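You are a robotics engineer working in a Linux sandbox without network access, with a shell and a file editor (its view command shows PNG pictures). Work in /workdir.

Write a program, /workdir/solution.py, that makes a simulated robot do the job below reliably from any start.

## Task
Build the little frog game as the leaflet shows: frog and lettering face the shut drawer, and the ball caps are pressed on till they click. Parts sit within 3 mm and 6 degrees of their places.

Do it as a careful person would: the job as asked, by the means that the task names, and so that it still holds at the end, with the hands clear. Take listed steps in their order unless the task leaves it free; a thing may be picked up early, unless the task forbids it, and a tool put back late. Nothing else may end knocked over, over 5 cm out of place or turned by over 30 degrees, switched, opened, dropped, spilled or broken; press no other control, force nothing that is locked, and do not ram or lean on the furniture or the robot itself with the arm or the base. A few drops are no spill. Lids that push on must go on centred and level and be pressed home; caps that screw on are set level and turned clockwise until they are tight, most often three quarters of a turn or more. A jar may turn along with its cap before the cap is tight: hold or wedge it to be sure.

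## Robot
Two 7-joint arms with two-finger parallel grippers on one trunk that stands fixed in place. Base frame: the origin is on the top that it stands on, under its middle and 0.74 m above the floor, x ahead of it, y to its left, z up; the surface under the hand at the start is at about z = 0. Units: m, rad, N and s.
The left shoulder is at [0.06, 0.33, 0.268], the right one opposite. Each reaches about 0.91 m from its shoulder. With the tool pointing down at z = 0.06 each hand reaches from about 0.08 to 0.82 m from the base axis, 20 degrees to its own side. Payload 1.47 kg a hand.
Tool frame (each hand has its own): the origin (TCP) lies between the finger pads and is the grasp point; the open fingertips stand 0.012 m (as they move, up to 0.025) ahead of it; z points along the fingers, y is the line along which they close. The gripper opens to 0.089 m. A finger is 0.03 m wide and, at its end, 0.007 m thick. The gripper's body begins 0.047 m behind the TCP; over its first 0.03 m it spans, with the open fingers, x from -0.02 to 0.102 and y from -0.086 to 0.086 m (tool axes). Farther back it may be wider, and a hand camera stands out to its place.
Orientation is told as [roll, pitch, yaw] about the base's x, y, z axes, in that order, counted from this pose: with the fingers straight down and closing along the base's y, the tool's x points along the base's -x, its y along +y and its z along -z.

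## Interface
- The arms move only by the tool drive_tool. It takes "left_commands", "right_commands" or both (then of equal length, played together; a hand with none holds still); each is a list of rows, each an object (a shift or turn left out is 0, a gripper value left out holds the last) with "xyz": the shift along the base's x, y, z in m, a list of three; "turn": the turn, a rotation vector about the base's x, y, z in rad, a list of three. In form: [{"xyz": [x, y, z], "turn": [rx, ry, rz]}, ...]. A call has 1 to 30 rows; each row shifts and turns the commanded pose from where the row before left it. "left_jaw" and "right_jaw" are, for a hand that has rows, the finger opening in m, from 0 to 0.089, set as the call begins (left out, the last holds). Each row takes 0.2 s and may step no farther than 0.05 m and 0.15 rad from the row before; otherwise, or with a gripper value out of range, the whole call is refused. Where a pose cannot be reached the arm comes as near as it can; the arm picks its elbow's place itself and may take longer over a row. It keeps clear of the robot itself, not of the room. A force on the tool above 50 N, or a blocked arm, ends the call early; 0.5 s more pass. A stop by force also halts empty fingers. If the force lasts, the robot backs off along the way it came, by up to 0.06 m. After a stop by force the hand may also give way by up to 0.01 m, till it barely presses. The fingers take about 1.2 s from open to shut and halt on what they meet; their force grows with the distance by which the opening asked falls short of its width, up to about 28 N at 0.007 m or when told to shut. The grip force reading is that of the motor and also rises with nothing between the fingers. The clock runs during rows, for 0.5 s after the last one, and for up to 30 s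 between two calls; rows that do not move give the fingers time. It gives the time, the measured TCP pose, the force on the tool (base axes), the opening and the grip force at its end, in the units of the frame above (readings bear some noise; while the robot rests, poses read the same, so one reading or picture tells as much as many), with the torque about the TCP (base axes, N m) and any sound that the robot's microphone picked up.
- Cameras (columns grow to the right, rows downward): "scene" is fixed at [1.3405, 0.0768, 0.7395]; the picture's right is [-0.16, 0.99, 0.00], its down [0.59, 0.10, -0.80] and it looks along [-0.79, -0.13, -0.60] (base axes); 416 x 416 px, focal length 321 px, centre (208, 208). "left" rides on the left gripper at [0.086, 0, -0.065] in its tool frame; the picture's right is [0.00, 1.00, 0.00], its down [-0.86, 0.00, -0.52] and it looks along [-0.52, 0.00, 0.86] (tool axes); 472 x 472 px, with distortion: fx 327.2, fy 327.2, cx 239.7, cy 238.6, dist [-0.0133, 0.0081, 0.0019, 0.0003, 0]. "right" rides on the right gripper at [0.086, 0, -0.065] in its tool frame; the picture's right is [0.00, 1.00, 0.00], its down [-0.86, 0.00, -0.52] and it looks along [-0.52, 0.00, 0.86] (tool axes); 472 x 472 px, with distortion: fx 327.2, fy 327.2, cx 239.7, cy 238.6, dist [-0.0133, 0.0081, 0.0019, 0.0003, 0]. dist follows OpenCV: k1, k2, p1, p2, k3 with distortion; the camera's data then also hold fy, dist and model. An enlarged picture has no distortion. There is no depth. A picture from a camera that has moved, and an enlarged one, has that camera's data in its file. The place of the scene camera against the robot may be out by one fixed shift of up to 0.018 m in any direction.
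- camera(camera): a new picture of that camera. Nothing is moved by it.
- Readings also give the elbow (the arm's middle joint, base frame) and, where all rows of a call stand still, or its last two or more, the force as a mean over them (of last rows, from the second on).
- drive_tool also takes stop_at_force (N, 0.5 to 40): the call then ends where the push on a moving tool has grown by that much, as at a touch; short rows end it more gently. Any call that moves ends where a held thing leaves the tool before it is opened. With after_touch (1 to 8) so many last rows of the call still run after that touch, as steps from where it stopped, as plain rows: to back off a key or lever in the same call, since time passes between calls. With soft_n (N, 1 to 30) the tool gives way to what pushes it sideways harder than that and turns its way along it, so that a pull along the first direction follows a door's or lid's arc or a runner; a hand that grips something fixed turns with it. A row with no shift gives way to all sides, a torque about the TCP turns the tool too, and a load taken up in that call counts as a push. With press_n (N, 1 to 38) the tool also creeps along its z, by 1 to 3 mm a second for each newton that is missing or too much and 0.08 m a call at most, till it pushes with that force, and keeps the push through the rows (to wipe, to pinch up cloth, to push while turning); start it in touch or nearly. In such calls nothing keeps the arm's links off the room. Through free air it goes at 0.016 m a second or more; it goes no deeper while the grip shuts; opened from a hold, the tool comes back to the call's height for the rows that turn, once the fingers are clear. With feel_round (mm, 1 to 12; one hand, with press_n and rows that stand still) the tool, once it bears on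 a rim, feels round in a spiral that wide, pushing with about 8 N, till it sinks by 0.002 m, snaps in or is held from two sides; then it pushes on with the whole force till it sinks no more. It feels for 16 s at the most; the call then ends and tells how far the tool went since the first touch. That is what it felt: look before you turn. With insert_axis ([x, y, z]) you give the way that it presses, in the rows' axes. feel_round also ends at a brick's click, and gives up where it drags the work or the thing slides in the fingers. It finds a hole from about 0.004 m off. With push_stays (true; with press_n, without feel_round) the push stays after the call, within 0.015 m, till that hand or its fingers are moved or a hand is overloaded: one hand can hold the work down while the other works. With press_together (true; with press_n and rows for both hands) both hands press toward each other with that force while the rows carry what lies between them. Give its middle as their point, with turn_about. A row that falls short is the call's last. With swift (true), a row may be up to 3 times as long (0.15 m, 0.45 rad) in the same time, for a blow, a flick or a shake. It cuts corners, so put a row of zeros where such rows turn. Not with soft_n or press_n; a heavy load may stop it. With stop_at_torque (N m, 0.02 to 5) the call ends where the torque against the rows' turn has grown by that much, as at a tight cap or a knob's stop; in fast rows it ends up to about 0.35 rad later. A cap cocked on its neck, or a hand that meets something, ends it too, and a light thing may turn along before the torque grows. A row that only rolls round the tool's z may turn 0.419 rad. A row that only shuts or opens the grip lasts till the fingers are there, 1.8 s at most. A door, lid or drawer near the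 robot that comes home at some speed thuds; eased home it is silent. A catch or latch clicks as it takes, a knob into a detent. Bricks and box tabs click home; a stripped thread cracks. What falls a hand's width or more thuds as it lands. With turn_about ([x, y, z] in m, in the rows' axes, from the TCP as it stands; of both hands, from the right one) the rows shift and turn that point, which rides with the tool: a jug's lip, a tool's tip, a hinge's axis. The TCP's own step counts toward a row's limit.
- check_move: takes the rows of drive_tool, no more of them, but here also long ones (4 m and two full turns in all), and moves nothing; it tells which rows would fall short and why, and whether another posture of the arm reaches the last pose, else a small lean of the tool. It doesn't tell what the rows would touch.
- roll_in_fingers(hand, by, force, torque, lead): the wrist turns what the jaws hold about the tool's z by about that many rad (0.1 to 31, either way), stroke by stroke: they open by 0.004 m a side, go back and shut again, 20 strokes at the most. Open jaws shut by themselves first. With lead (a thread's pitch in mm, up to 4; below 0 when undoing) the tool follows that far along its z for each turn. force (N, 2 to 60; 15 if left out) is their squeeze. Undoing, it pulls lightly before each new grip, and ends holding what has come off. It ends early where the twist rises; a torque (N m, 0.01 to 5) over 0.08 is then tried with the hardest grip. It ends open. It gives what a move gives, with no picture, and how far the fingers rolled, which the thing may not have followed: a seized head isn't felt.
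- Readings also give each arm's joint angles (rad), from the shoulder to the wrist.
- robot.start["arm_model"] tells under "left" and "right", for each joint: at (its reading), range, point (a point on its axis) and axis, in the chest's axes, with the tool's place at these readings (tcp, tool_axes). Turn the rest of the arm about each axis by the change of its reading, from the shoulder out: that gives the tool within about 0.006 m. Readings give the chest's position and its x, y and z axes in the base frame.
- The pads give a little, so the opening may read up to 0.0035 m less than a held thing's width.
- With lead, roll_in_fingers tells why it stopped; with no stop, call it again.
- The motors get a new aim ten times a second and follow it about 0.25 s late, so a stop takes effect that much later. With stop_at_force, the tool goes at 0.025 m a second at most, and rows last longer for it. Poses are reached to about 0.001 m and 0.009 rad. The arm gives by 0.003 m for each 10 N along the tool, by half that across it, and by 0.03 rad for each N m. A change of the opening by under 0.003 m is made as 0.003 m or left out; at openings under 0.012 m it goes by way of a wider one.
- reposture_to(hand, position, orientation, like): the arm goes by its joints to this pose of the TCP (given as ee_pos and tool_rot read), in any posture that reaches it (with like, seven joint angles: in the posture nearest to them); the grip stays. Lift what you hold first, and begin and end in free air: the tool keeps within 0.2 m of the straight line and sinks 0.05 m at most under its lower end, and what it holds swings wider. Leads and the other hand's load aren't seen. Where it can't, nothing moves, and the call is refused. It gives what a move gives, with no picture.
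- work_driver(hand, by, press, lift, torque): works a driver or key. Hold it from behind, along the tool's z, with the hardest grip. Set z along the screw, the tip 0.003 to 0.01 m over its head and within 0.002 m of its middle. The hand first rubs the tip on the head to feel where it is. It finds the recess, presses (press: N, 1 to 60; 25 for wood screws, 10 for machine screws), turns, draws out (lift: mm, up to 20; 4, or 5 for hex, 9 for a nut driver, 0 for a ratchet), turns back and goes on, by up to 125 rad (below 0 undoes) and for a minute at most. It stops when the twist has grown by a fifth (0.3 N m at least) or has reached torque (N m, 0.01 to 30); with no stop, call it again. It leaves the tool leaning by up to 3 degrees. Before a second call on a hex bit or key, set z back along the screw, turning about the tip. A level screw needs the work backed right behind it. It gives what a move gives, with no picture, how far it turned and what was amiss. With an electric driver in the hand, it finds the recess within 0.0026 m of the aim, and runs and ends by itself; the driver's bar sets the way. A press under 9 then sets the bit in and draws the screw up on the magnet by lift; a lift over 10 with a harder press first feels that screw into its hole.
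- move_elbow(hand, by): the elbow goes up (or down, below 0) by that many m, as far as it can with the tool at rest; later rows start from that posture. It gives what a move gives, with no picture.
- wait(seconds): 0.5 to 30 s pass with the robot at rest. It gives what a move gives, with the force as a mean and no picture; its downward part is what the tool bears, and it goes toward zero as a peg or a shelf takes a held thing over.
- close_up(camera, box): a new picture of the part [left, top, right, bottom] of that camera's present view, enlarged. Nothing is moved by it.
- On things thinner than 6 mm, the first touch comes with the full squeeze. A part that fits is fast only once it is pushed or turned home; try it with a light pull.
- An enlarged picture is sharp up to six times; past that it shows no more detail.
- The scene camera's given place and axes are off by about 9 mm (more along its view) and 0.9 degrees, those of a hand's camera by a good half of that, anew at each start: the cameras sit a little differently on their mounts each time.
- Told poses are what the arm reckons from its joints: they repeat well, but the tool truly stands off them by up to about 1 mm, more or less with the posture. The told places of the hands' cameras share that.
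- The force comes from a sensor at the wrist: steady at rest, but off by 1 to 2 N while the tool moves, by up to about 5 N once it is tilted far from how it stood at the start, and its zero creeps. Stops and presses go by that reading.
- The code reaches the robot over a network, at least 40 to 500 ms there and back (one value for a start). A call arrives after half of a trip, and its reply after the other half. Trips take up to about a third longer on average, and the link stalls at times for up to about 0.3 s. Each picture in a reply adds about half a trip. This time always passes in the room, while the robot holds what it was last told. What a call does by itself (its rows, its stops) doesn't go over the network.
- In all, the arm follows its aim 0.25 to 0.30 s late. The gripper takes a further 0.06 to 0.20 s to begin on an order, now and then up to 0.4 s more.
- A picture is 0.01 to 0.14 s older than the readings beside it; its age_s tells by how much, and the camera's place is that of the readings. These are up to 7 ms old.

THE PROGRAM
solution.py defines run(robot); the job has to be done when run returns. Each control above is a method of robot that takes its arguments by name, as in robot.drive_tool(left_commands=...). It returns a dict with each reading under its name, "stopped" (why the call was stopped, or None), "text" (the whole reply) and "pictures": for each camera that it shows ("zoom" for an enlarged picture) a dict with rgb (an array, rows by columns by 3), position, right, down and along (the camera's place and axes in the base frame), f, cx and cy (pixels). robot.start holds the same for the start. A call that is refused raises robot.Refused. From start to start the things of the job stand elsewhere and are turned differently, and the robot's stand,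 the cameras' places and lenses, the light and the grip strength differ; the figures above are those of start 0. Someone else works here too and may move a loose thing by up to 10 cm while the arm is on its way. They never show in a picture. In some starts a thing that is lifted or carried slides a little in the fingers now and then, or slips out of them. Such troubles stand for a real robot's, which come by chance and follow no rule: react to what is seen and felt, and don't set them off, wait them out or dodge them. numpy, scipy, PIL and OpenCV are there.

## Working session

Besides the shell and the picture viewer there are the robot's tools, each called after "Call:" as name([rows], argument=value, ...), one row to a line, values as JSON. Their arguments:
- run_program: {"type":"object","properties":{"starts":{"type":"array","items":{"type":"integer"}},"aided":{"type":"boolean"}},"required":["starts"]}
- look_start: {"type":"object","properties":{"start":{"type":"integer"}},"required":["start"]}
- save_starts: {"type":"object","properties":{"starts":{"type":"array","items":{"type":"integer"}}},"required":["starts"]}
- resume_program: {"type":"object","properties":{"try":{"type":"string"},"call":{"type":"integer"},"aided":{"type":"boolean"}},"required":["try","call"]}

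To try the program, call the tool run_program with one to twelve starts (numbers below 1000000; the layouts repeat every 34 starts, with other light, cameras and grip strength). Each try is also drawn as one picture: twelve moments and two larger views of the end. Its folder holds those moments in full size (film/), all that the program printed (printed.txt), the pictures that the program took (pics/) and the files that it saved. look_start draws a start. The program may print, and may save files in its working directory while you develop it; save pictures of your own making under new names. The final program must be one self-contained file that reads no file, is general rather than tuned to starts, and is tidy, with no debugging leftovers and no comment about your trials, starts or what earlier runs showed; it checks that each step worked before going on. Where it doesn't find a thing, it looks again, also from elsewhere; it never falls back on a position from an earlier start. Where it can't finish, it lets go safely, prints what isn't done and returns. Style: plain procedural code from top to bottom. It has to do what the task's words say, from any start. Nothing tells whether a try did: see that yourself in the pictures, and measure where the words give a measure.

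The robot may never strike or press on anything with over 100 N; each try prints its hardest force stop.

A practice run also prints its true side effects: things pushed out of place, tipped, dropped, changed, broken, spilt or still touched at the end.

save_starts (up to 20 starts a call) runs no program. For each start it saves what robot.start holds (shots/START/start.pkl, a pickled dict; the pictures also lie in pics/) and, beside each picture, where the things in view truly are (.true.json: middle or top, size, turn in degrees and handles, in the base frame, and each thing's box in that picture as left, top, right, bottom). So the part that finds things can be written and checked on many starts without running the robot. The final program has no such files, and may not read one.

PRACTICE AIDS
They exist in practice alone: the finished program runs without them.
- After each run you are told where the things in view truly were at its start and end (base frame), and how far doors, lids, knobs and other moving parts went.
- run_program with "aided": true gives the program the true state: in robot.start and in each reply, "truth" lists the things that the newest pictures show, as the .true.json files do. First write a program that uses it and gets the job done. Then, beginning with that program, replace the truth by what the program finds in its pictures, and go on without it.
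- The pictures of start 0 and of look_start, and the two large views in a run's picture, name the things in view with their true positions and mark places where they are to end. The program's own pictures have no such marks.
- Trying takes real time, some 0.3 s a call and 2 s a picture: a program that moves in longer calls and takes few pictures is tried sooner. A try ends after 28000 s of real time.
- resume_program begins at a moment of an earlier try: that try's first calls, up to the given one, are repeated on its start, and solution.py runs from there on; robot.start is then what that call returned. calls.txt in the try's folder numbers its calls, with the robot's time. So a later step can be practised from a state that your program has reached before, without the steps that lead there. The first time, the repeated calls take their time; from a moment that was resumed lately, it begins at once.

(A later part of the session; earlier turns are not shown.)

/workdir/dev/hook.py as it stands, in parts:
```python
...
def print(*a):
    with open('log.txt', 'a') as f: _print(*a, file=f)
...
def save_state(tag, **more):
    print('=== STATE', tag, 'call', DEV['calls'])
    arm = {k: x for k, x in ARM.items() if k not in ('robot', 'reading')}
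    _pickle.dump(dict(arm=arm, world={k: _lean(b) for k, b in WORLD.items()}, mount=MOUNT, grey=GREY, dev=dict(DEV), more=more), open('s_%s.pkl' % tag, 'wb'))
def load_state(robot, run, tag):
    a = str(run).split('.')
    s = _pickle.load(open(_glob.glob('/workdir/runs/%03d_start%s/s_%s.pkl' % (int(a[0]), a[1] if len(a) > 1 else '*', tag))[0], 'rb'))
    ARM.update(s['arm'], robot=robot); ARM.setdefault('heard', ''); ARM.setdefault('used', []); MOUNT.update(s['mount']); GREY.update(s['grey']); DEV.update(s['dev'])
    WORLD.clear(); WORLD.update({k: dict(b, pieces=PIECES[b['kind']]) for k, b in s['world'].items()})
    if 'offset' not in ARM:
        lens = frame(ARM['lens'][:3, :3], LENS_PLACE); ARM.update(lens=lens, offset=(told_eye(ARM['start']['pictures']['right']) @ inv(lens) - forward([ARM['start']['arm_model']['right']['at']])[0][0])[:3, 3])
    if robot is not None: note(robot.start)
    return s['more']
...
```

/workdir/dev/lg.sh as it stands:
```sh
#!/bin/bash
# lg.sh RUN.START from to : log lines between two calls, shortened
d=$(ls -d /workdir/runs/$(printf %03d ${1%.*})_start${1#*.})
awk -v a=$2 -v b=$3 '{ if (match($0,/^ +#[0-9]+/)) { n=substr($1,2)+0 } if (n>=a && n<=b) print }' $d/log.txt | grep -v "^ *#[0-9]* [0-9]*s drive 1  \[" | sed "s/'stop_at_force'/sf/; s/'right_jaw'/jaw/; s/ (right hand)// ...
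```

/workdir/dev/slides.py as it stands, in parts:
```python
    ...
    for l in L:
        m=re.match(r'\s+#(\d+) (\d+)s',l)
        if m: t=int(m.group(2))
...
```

```bash
cd /workdir
cat > dev/sum.py <<'EOF'
import sys,glob,re
# sum.py RUN[.START]: the troubles of runs, shortened
for a in sys.argv[1:]:
    p=a.split('.')
    for d in sorted(glob.glob('/workdir/runs/%03d_start%s'%(int(p[0]),p[1] if len(p)>1 else '*')),key=lambda d:int(d.split('start')[1])):
        L=open(d+'/log.txt').read().split('\n');part='';call='';out=[];seen={}
        for l in L:
            m=re.match(r'\s+#(\d+)',l);call=m.group(1) if m else call
            if l.startswith('=== STATE') and 'again' not in l: part=l.split()[2]
            if re.search(r'TROUBLE|GAVE UP|Error|AGAIN found|\* drag|DOUBT',l):
                t=re.sub(r'\s+',' ',l.strip(' *')).replace('AGAIN ','').replace('TROUBLE','T').replace('the hand was stopped in row','row').split(';')[0]
                t=re.sub(r'(-?\d+)\.\d*',r'\1',t).replace('[ ','[').replace('array','');key=part+re.sub(r'[-\d\[\] ]+','',t)
                seen[key]=seen.get(key,0)+1
                if seen[key]<=2: out.append('  %s #%s %s'%(part,call,t[:120]))
        print('##',d.split('/')[-1],call,'calls', [(k[:28],n) for k,n in seen.items() if n>2] or '');print('\n'.join(out[:14])) if out else 0
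EOF
python dev/sum.py 42.304 42.305 42.306 42.307 42.308 42.309; dev/lg.sh 42.301 50 80 "view"
```

```text
## 042_start304 442 calls [('post1Tthereisnowaytomovethep', 11), ("cap2Tthedrawer'sknobisoutofr", 10)]
  post1 #154 T DROPPED
  post1 #186 found post 1 [421 -131 1 24 -74 -125] moved [-22 -86]
  post1 #186 T there is no way to move the post 1
  post1 #186 T there is no way to move the post 1
  post1 #187 GAVE UP post 1 there is no way to move the post 1 [(([453, -64, 64]), 27, 90), (([332, 198, 30]), 135, 0)]
  post2 #263 T the post 2 would not go in
  cap2 #403 T DROPPED
  cap2 #440 T the cap 2 was not found again
  cap2 #440 T the drawer's knob is out of reach
  cap2 #440 T the drawer's knob is out of reach
  cap2 #441 GAVE UP cap 2 the drawer's knob is out of reach [(([546, 108, 186]), 149, 0), (([1311, -508, -727]), 47, 90)]
## 042_start305 1418 calls [('post2foundpostmoved', 6), ('cap2foundcapmoved', 46), ('cap2drag', 44), ('cap2Tnograspwasfoundfortheca', 11)]
  frog #129 T DROPPED
  frog #142 found frog [476 -191 57 -0 0 82 ] moved [2 6]
  post2 #222 T row 21 (right hand): the held thing left the tool
  post2 #234 found post 2 [388 87 5 -15 -90 -21] moved [-15 0]
  post2 #247 found post 2 [388 87 5 -14 -90 -22] moved [0 -0]
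  cap2 #456 T DROPPED
  cap2 #471 found cap 2 [391 -166 47 -24 15 133] moved [89 -35]
  cap2 #477 drag [34 -20 0 ]
  cap2 #492 found cap 2 [389 -167 47 -17 26 147] moved [-39 14]
  cap2 #502 drag [38 10 0 ]
  cap2 #560 T no grasp was found for the cap 2
  cap2 #581 found drawer [595 160 0 0 -0 147] moved [0 -0]
  cap2 #674 T no grasp was found for the cap 2
  cap2 #1418 GAVE UP cap 2 no grasp was found for the cap 2 [(([391, -157, 62]), 89, 53), (([465, -250, 186]), -77, 0)]
## 042_start306 1276 calls [('post1foundpostmoved', 4), ('post1Tthepostwasnotfoundagai', 3), ('wheelfoundwheelmoved', 6), ('wheelDOUBTwheel', 5), ("wheelTthewheelisn'tinitsplac", 5), ('cap1foundcapmoved', 4)]
  post1 #153 T DROPPED
  post1 #178 found post 1 [314 36 5 -101 -44 -101] moved [-79 -79]
  post1 #219 found post 1 [314 36 5 -101 -44 -101] moved [-0 -0 ]
  post1 #461 T the post 1 was not found again
  post1 #482 found drawer [610 -345 0 -0 0 38] moved [-0 -0 ]
  post1 #627 T the post 1 was not found again
  post1 #784 GAVE UP post 1 the post 1 was not found again [(([325, 49, 6]), -136, 90), (([332, 198, 30]), 135, 0)]
  wheel #813 found wheel [603 28 13 -0 0 37] moved [-28 42]
  wheel #830 DOUBT wheel
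  wheel #837 T the wheel isn't in its place
  wheel #855 DOUBT wheel
  wheel #862 T the wheel isn't in its place
  wheel #912 found wheel [690 -465 13 0 0 168] moved [-9 2]
  cap1 #1119 T DROPPED
## 042_start307 514 calls 
  frog #109 T DROPPED
  frog #123 found frog [19 -117 39 -100 -129 71] moved [-215 5 ]
  frog #154 found frog [629 -279 -0 -0 -0 1] moved [-1 15]
  wheel #259 T row 1 (right hand): the held thing left the tool
  wheel #272 found wheel [401 -306 14 0 0 77] moved [-14 3]
  cap2 #393 T DROPPED
  cap2 #417 found cap 2 [589 -290 12 99 -46 98] moved [154 -374]
  cap2 #425 T the cap 2 has no way in as it is held
  cap2 #459 found cap 2 [522 -394 12 51 -79 49] moved [-7 -64]
  cap2 #467 T the cap 2 has no way in as it is held
  cap2 #494 found case [426 -32 0 0 0 67] moved [-18 32]
## 042_start308 484 calls [('cap2foundcasemoved', 6)]
  frog #103 found frog [656 -555 -0 0 -0 7] moved [46 -88]
  post2 #185 T DROPPED
  cap1 #313 T DROPPED
  cap1 #325 found cap 1 [575 -125 12 -32 -86 -31] moved [195 -4 ]
  cap2 #367 found case [387 -95 -0 -0 -0 50 ] moved [0 -0]
  cap2 #378 found case [387 -95 -0 -0 -0 50] moved [-0 0]
  cap2 #422 T the cap 2 could not be lined up
  cap2 #475 DOUBT wheel
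## 042_start309 2000 calls [('cap2foundcapmoved', 49), ('cap2Tthehandcouldnotgetatthe', 10)]
  wheel #224 T DROPPED
  wheel #238 found wheel [333 73 14 -0 0 9] moved [-81 131 ]
  cap2 #347 T DROPPED
  cap2 #372 found cap 2 [489 72 54 22 -18 101] moved [-19 0]
  cap2 #395 found cap 2 [485 76 45 27 -16 113] moved [-4 4]
  cap2 #439 T the cap 2 was not found again
  cap2 #468 found drawer [578 451 0 0 0 152] moved [-9 527]
  cap2 #613 T the hand could not get at the cap 2
  cap2 #744 T the hand could not get at the cap 2
  cap2 #2000 GAVE UP cap 2 the hand could not get at the cap 2 [(([488, 78, 30]), -81, 177), (([354, -38, 186]), -172, 0)]
 #50 144s drive 4 {sf: 15} [407.3 -269.8 213.3] F [0.5 0.4 0. ] w 36.0 j [-0.1 -2. ] 
 #51 150s drive 23 {jaw: 0.089} [510.9 -139.7 309.7] F [0.5 0.1 0.1] w 88.8 j [0.3 0.6] 
 * refit case right 0.94 242 [-2.9 -2. 0. 0. 0. -1. ]
 * refit case right 0.95 242 [0.1 0. 0.1 0. 0. 0. ]
 * lane 1 [-0. 0. 0. 0. 0. 0.] []
 * grasp drawer 0.22 [34. 30. 35.6 127.3 -127.3 0. ] 19 None
 #56 164s drive 30 {jaw: 0.019} [677.2 -321.4 234. ] F [0.4 0.3 0.8] w 18.8 j [-0.1 2.3] 
 #57 166s drive 3 {jaw: 0.019} [687.3 -345.6 226.3] F [0.2 0.2 0.3] w 18.8 j [-0.1 2.5] 
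 #58 171s drive 4 {sf: 10, jaw: 0.019} [687.9 -346. 105.4] F [0.4 0.3 0.2] w 18.8 j [-0.1 2.5] 
 * confirm drawer 0.93 0.94 [1.4 0.1 0. 0. 0. 0.1]
 #60 175s drive 3 {sf: 5} [688.6 -347.3 35.6] F [0.2 0.3 0.5] w 18.8 j [-0.1 2.4] 
 #61 177s drive 2 {jaw: 0.0} [688.3 -347.3 35.3] F [-0.6 0.3 1.4] w 4.8 j [-0.1 2.4] 
 #63 180s drive 1 {sf: 15} [688.2 -347.6 60.2] F [0.3 0.2 -1.7] w 4.8 j [-0.1 2.4] 
 #64 187s drive 30 [677. -92.4 252.4] F [0.2 0.4 -1.7] w 4.8 j [0.2 1. ] 
 #65 191s drive 16 [612.5 57.6 252.1] F [0.3 0.4 -1.4] w 4.8 j [0.4 0.1] 
 #66 200s drive 6 {sf: 10} [635.3 71.8 46.7] F [0.9 0.3 0.4] w 4.8 j [0.4 0.1] 
 #67 201s move_ 0 {'hand': 'right', 'by': 0.3} [635.3 71.6 46. ] F [0.2 0.2 -0.4] w 4.8 j [0.2 0.1] 
 * refit case scene 0.83 291 [-0.2 -0. 0.1 0.1 -0. -0. ]
 * hold 2 0.91 [-1.5 0.7 2.1 0.6 3.6 0.4]
 * TROUBLE the drawer has no way in as it is held
 #70 203s drive 2 {jaw: 0.0} [635.4 71.5 45.9] F [0.1 0.4 -0.3] w 4.8 j [0.2 0.1] 
 #72 211s drive 26 [425.3 -122.5 314.2] F [0.1 0.1 -1.6] w 4.8 j [0.1 2.2] 
 #73 214s drive 2 {sf: 10} [424. -124.9 259.7] F [0.3 -0.1 -1.5] w 4.8 j [0.1 2.1] 
 * hold 2 0.94 [-5.2 0.4 0.3 0.5 20.4 0.1]
 * TROUBLE there is no place for the drawer
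 #76 216s drive 2 {jaw: 0.0} [424.1 -124.9 259.8] F [0.3 -0.1 -1.5] w 4.8 j [0.1 2.1] 
Traceback (most recent call last):
 File "solution.py", line 2252, in run
 try: _run(_Proxy(robot))
 ~~~~^^^^^^^^^^^^^^^
 File "solution.py", line 2168, in run
 fit_part(to_do[0])
 ~~~~~~~~^^^^^^^^^^
 File "solution.py", line 2289, in fit_part
 try: _fit_part2(name)
 ~~~~~~~~~~^^^^^^
 File "solution.py", line 2248, in fit_part
 try: _fit_part(name)
 ~~~~~~~~~^^^^^^
 File "solution.py", line 2123, in fit_part
 take_stock(name)
 ~~~~~~~~~~^^^^^^
 File "solution.py", line 2106, in take_stock
 free_hand()
 ~~~~~~~~~^^
 File "solution.py", line 2284, in free_hand
 try: _free_hand()
 ~~~~~~~~~~^^
 File "solution.py", line 1943, in free_hand
 lay_anywhere()
 ~~~~~~~~~~~~^^
 File "solution.py", line 1924, in lay_anywhere
 spot = free_spots(name, corners_of(WORLD['case']) if kept_free is None else kept_free)[0]
 ~~~~~~~~~~~~~~~~~~~~~~~~~~~~~~~~~~~~~~~~~~~~~~~~~~~~~~~~~~~~~~~~~~~~~~~~~~~~~~~^^^
IndexError: list index out of range

=== END
```

```bash
cd /workdir; grep -n "50 N\|above 50\|force on the tool rose\|exceed" runs/042_start304/log.txt | head -3 | cut -c1-200; grep -n "stopped" runs/042_start304/log.txt | grep -v "force on the tool changed" | cut -c1-220
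```

```text
208:   #151 388s drive 2 {'right_jaw': 0.024} [442.8 -44.5 133.2] F [0.4 0.2 1.4] w 24.4 j [-0.4  0.1] stopped in row 2 (right hand): the force on the tool passed its limit at 50 N (the readings are  
208:   #151 388s drive 2 {'right_jaw': 0.024} [442.8 -44.5 133.2] F [0.4 0.2 1.4] w 24.4 j [-0.4  0.1] stopped in row 2 (right hand): the force on the tool passed its limit at 50 N (the readings are  
```

```bash
cd /workdir; wc -l src/*.py; cat /tmp/p.py
```

```text
   117 src/10_geometry.py
   175 src/20_models.py
   220 src/30_vision.py
   151 src/40_search.py
   301 src/50_motion.py
   220 src/60_survey.py
   266 src/70_grasps.py
   127 src/75_lane.py
   375 src/80_handling.py
   225 src/90_steps.py
  2177 total
import re
def sub(f,a,b,n=1):
    s=open('src/'+f).read();assert s.count(a)>=1,(f,a);assert n==0 or s.count(a)==n,(f,a,s.count(a));open('src/'+f,'w').write(s.replace(a,b))
```

```bash
cd /workdir; cat src/00* src/10_geometry.py src/20_models.py 2>/dev/null
```

```text
"""Builds the little frog game in the order of its leaflet.

Every part is known by a model made of convex pieces. It is found by matching
that model to the colours and edges in the pictures, taken with a grasp that
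fits both where it lies and where it goes, measured again in the hand, put in
by feel and then checked in its place. The right arm does the work.

Lengths are in mm, angles in rad, and poses are 4 x 4 matrices.
"""
import bisect
import contextlib
import functools
import itertools

import cv2
import numpy as np
from numpy.linalg import inv, norm
from scipy import ndimage, optimize, sparse, spatial
from scipy.spatial.transform import Rotation

PI = np.pi
DEG = PI / 180
X_AXIS, Y_AXIS, Z_AXIS = np.eye(3)


# ---------------------------------------------------------------- geometry

def shift(x=0.0, y=0.0, z=0.0):
    pose = np.eye(4)
    pose[:3, 3] = x, y, z
    return pose


def spin(vector):
    pose = np.eye(4)
    pose[:3, :3] = cv2.Rodrigues(np.asarray(vector, float))[0]
    return pose


def frame(axes, place):
    pose = shift(*place)
    pose[:3, :3] = Rotation.from_matrix(axes).as_matrix()
    return pose


def twist(six):
    return shift(*six[:3]) @ spin(six[3:])


def flat(x, y, yaw, z=0.0):
    return shift(x, y, z) @ spin(yaw * Z_AXIS)


def carry(pose, points):
    return np.asarray(points, float) @ pose[:3, :3].T + pose[:3, 3]


def turn_between(first, second):
    """The rotation vector, in base axes, that turns one pose into the other."""
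    return Rotation.from_matrix(second[:3, :3] @ first[:3, :3].T).as_rotvec()


def yaw_of(pose):
    return np.arctan2(pose[1, 0], pose[0, 0])


def unit(vectors):
    return vectors / (norm(vectors, axis=-1, keepdims=True) + 1e-12)


def ramp(values, low, high):
    return np.clip((values - low) / (high - low), 0, 1)


def level_grid(middle, reach, step):
    steps = np.arange(-int(reach / step), int(reach / step) + 1) * step
    return np.stack(np.meshgrid(steps, steps, [0], indexing='ij'), -1)[:, :, 0] + np.asarray(middle, float)


def solid(colour, points):
    points = np.asarray(points, float)
    hull = spatial.ConvexHull(points)
    middle = points.mean(0)
    return dict(colour=colour, corners=points, faces=hull.simplices, middle=middle,
                planes=np.unique(hull.equations.round(6), axis=0),
                radius=norm(points - middle, axis=1).max())


def box(colour, xs, ys, zs, pose=np.eye(4)):
    return solid(colour, carry(pose, list(itertools.product(xs, ys, zs))))


def slab(colour, outline, half):
    """An outline in x and z, as thick along y as twice half."""
    return solid(colour, [(x, y, z) for x, z in outline for y in (-half, half)])


def lathe(colour, profile, pose=np.eye(4), sides=24):
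    angles = np.arange(sides) * 2 * PI / sides
    return solid(colour, carry(pose, [(r * np.cos(a), r * np.sin(a), z) for r, z in profile for a in angles]))


def egg(colour, middle, radii, tilt=0.0):
    profile = [(np.sin(a), np.cos(a)) for a in np.linspace(0.15, PI - 0.15, 9)]
    return lathe(colour, profile, shift(*middle) @ spin(tilt * X_AXIS) @ np.diag([*radii, 1]), 18)


def skin(pieces, spacing=4.0):
    """Points all over the surface of the pieces."""
    points = [piece['corners'] for piece in pieces]
    for piece in pieces:
        for a, b, c in piece['corners'][piece['faces']]:
            count = int(max(norm(b - a), norm(c - a), norm(c - b)) / spacing) + 1
            i, j = np.triu_indices(count + 1)
            points.append(a + np.outer(i, b - a) / count + np.outer(j - i, c - a) / count)
    points = np.vstack(points)
    return points[np.unique(np.round(points / spacing * 1.3), axis=0, return_index=True)[1]]


# ---------------------------------------------------------------- the parts

FLOOR, DECK = 9.0, 58.0
SHORT_TOP, TALL_TOP, PIN_TOP = 93.0, 168.0, 177.0
LEAN = 1 / np.tan(60 * DEG)  # how far the leaflet's face leans back for each mm of height
SIDES = (-1, 1)
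ALONG_X, ALONG_Y = spin(PI / 2 * Y_AXIS), spin(PI / 2 * X_AXIS)


def sockets(height, places):
    """Square holes in a top at that height, each given by its x, y and half sizes."""
    return [box('hole', (x - w, x + w), (y - d, y + d), (height, height + 0.02)) for x, y, w, d in places]


def case_pieces():
    """Origin on the table under the middle; the opening faces -y."""
    pieces = [box('green', (-120, 120), (-110, 110), (3, FLOOR)),
              box('green', (-120, 120), (100, 110), (FLOOR, DECK - 12))]
    pieces += [box('green', (s * 100, s * 120), (-110, 110), (FLOOR, DECK - 12)) for s in SIDES]
    pieces += [box('cream', (-120, 120), (-110, 110), (DECK - 12, DECK))]
    pieces += [lathe('hole', [(16, DECK), (16, DECK + 0.02)], shift(x, y)) for x in (-68, 0, 68) for y in (-64, 2, 64)]
    pieces += sockets(DECK, [(x + s * 23.5, 2, 4.2, 4.6) for x in (-68, 68) for s in SIDES] + [(s * 26, -64, 4.6, 6.6) for s in SIDES])
    for s in SIDES:
        pieces += [box('green', (s * 98, s * 120), (-110, -88), (DECK, SHORT_TOP)),
                   box('green', (s * 98, s * 120), (88, 110), (DECK, TALL_TOP)),
                   lathe('steel', [(3.7, TALL_TOP), (3.7, PIN_TOP - 2), (2.6, PIN_TOP)], shift(s * 110, 100)),
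                   lathe('steel', [(3, DECK), (3, DECK + 7), (1.8, DECK + 9)], shift(0, 2 + s * 22))]
    return pieces


def drawer_pieces():
    """Origin at the bottom, in the middle of the front plate's back; the knob faces -y."""
    flank = [(98, 0), (98, 185), (93, 195)]
    pieces = [solid('wood', [(s * x, y, z) for s in SIDES for x, y in flank for z in (0, 4)]),
              box('wood', (-93, 93), (190, 195), (4, 32))]
    for s in SIDES:
        pieces += [solid('wood', [(s * x, y, z) for x, y in flank + [(93, 0)] for z in (4, 32)]),
                   box('wood', (s * 31.5, s * 36.5), (0, 190), (4, 32))]
    knob = shift(0, -8, 19) @ ALONG_Y
    return pieces + [box('yellow', (-108, 108), (-7.8, 0), (0.5, 37)), lathe('red', [(5.5, 0), (5.5, 9)], knob),
                     lathe('red', [(5.5, 9), (11, 13), (11, 20.5), (6.5, 23.5)], knob)]


def frog_pieces():
    """Origin under the middle of its plate; it faces -y."""
    pieces = [box('frog', (-23, 23), (-29, 29), (0, 10)), egg('frog', (0, 5, 29.5), (18, 24.5, 17), -0.58)]
    for s in SIDES:
        pieces += [egg('frog', (s * 16.3, 10.7, 21), (6.3, 16.4, 9.7), -0.1), egg('frog', (s * 12, -17, 21), (3.7, 3.7, 12))]
    pieces += [egg('frog', (0, -18.4, 38), (16.4, 16.7, 5.4), 0.16), egg('red', (0, -9.4, 45), (13.9, 11.5, 7.4)),
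               egg('frog', (0, -14.1, 56), (17.8, 18.8, 6), -0.49)]
    return pieces + [egg('yellow', (s * 10, -10, 61), (5, 5, 5)) for s in SIDES]


def peg(colour, x, half_x, half_y):
    return solid(colour, [(x + i * (half_x - cut), j * (half_y - cut), z)
                          for i in SIDES for j in SIDES for cut, z in ((0, 0), (0, -8), (2, -10))])


def bridge_pieces():
    """Origin between its shoulders."""
    ring = [[(r * np.cos(a), 17 + r * np.sin(a)) for r in (19, 29)] for a in np.linspace(0, PI, 9)]
    return ([peg('blue', s * 23.5, 3.6, 4) for s in SIDES]
            + [box('blue', (s * 19, s * 29), (-6, 6), (0, 17)) for s in SIDES]
            + [slab('blue', first + second, 6) for first, second in zip(ring, ring[1:])])


def post_pieces():
    """Origin at its shoulder; the notch runs along x."""
    prongs = [solid('black', [(x, s * y, z) for x in (-6, 6) for y, z in ((3, 27), (9, 27), (9, 40), (6, 40), (3, 33))])
              for s in SIDES]
    return [peg('black', 0, 4, 6), box('black', (-6, 6), (-9, 9), (0, 27))] + prongs


def wheel_pieces():
    """Origin in its middle; the axle runs along x."""
    return ([lathe('steel', [(1.5, -31), (2.4, -29), (2.4, 29), (1.5, 31)], ALONG_X), lathe('red', [(4.9, -19), (4.9, 19)], ALONG_X)]
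            + [box('red', (-16, 16), (-19, 19), (-1.3, 1.3), spin(s * PI / 4 * X_AXIS)) for s in SIDES])


def cap_pieces():
    """Origin under the middle of its foot."""
    return [lathe('red', [(12.5, 0), (12.5, 11), (7, 13)]),
            lathe('red', [(7, 13), (11, 18), (12.5, 24), (10.5, 31), (5.2, 35)])]


def back_pieces():
    """Origin in the middle of the bottom edge; the lettering faces -y."""
    arc = [(x, 132 - 147.3 + np.sqrt(147.3 ** 2 - x * x)) for x in np.linspace(-103, 103, 17)]
    return [slab('yellow', [(-103, 0), (103, 0)] + arc, 3), box('red', (-55, 55), (-3.2, -3), (72, 112))]


def side_pieces():
    """Origin in the middle of the bottom edge; the tall end is at +x."""
    return [slab('yellow', [(-93, 0), (93, 0), (93, 98), (60, 94), (-93, 30)], 3)]


@functools.lru_cache(maxsize=64)
def hand_boxes(width, play=0):
    """Low and high corners, in the tool's frame, of boxes that cover the gripper as it opens from this width by the play."""
    half, tip = width / 2, finger_tip(width)
    fingers = [(16, 7, 38.5, 0), (9, 14, 40, 8.5), (14, 17, 50, 39), (8, 28, 60, 45), (8, 48, 90, 58)]
    boxes = [((-x, x), (s * half, s * (half + play / 2 + y)), (tip - far, tip - near)) for x, y, far, near in fingers for s in SIDES]
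    boxes += [((-24, 24), (-52, 52), (-100, -46)), ((-37, 37), (-52, 52), (-160, -100)), ((-46, 46), (-46, 46), (-230, -160)),
              ((-58, -24), (-16, 16), (-122, -78)), ((24, 112), (-16, 16), (-104, -78)), ((72, 112), (-16, 16), (-78, -62))]
    return np.sort(np.array(boxes, float), axis=2).transpose(2, 0, 1)


def finger_tip(width):
    """How far the finger tips stand ahead of the tool's origin at this opening."""
    return np.sqrt(55 ** 2 - (width / 2 - 9) ** 2) - 30


def hand_body(pose, width):
    low, high = hand_boxes(width)
    return dict(pose=pose, pieces=[box('hand', *zip(a, b)) for a, b in zip(low[:10], high[:10])]
                + [box('hand', (-24, 24), (-52, 52), (-160, -46))])


def arm_body(chain, tool):
    """The arm's links and the hand's camera, as they hide things from the scene camera."""
    ball = egg('hand', (0, 0, 0), (52, 52, 52))['corners'][::5]
    ends = np.vstack([chain[[0, 3, 4, 6]], carry(tool, (0, 0, -150))])
    links = [solid('hand', np.vstack([first + ball, second + ball])) for first, second in zip(ends, ends[1:])]
    return dict(pose=np.eye(4), pieces=links + [box('hand', (24, 112), (-16, 16), (-104, -62), tool)])


PIECES = {'case': case_pieces(), 'drawer': drawer_pieces(), 'frog': frog_pieces(), 'bridge': bridge_pieces(),
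          'post': post_pieces(), 'wheel': wheel_pieces(), 'cap': cap_pieces(), 'back': back_pieces(), 'side': side_pieces()}
PIECES['peg rack'] = [box('wood', (-125, 125), (-40, 40), (0, 16.5))] + sockets(16.5, [(x, 0, 4.6, 6.6) for x in (-95, -45)])
PIECES['peg rack'] += sockets(16.5, [(x, s * 23.5, 4.6, 4.2) for x in (25, 100) for s in SIDES])
PIECES['board rack'] = [box('wood', (-120, 120), (-70, 70), (0, 22))] + sockets(22, [(0, y, 104.5, 3.6) for y in (-50, 0, 50)])
PIECES['leaflet'] = [solid('paper', [(x, y, z) for x in (-230, 230) for y, z in ((0, 0), (268 * LEAN, 268), (197, 0))])]
PIECES['robot'] = [box('steel', (-120, 85), (-33, 33), (0, 112)), lathe('steel', [(20, 0), (20, 500)])]
PIECES['robot'] += [lathe('steel', [(68, 0), (68, height)], shift(60, y)) for y, height in ((-330, 330), (330, 580))]

SLOTS = {'peg rack': [('post', flat(x, 0, 0, 16)) for x in (-95, -45)] + [('bridge', flat(x, 0, PI / 2, 16)) for x in (25, 100)],
         'board rack': [('back', shift(0, 50, 4))] + [('side', shift(0, y, 4)) for y in (0, -50)]}
PARTS = ['drawer', 'frog', 'bridge 1', 'bridge 2', 'post 1', 'post 2', 'wheel', 'back', 'side 1', 'side 2', 'cap 1', 'cap 2']
BOARDS = ('back', 'side')
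WORLD = {}  # every known thing by name; a part that sits in the case or a rack also has that base and its seat there


def body_of(kind, pose):
    return dict(kind=kind, pose=pose, pieces=PIECES[kind])


def corners_of(body):
    return carry(body['pose'], np.vstack([piece['corners'] for piece in body['pieces']]))


def extent(body):
    """The middle of a body and the radius of a ball round it."""
    corners = corners_of(body)
    middle = (corners.min(0) + corners.max(0)) / 2
    return middle, norm(corners - middle, axis=1).max()


def contents(name):
    return [part for part, body in WORLD.items() if body.get('base') == name]


def filled(kind, pose):
    """A body with the parts that sit in it; a rack that isn't known yet is full."""
    slots = [(WORLD[part]['kind'], WORLD[part]['seat']) for part in contents(kind)] if kind in WORLD else SLOTS.get(kind, [])
    extra = [solid(piece['colour'], carry(slot, piece['corners'])) for part, slot in slots for piece in PIECES[part]]
    return dict(kind=kind, pose=pose, pieces=PIECES[kind] + extra)


def move_base(name, pose):
    """Sets the pose of a thing, and of the parts that sit in it."""
    WORLD[name]['pose'] = pose
    for part in contents(name):
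        WORLD[part]['pose'] = pose @ WORLD[part]['seat']
```

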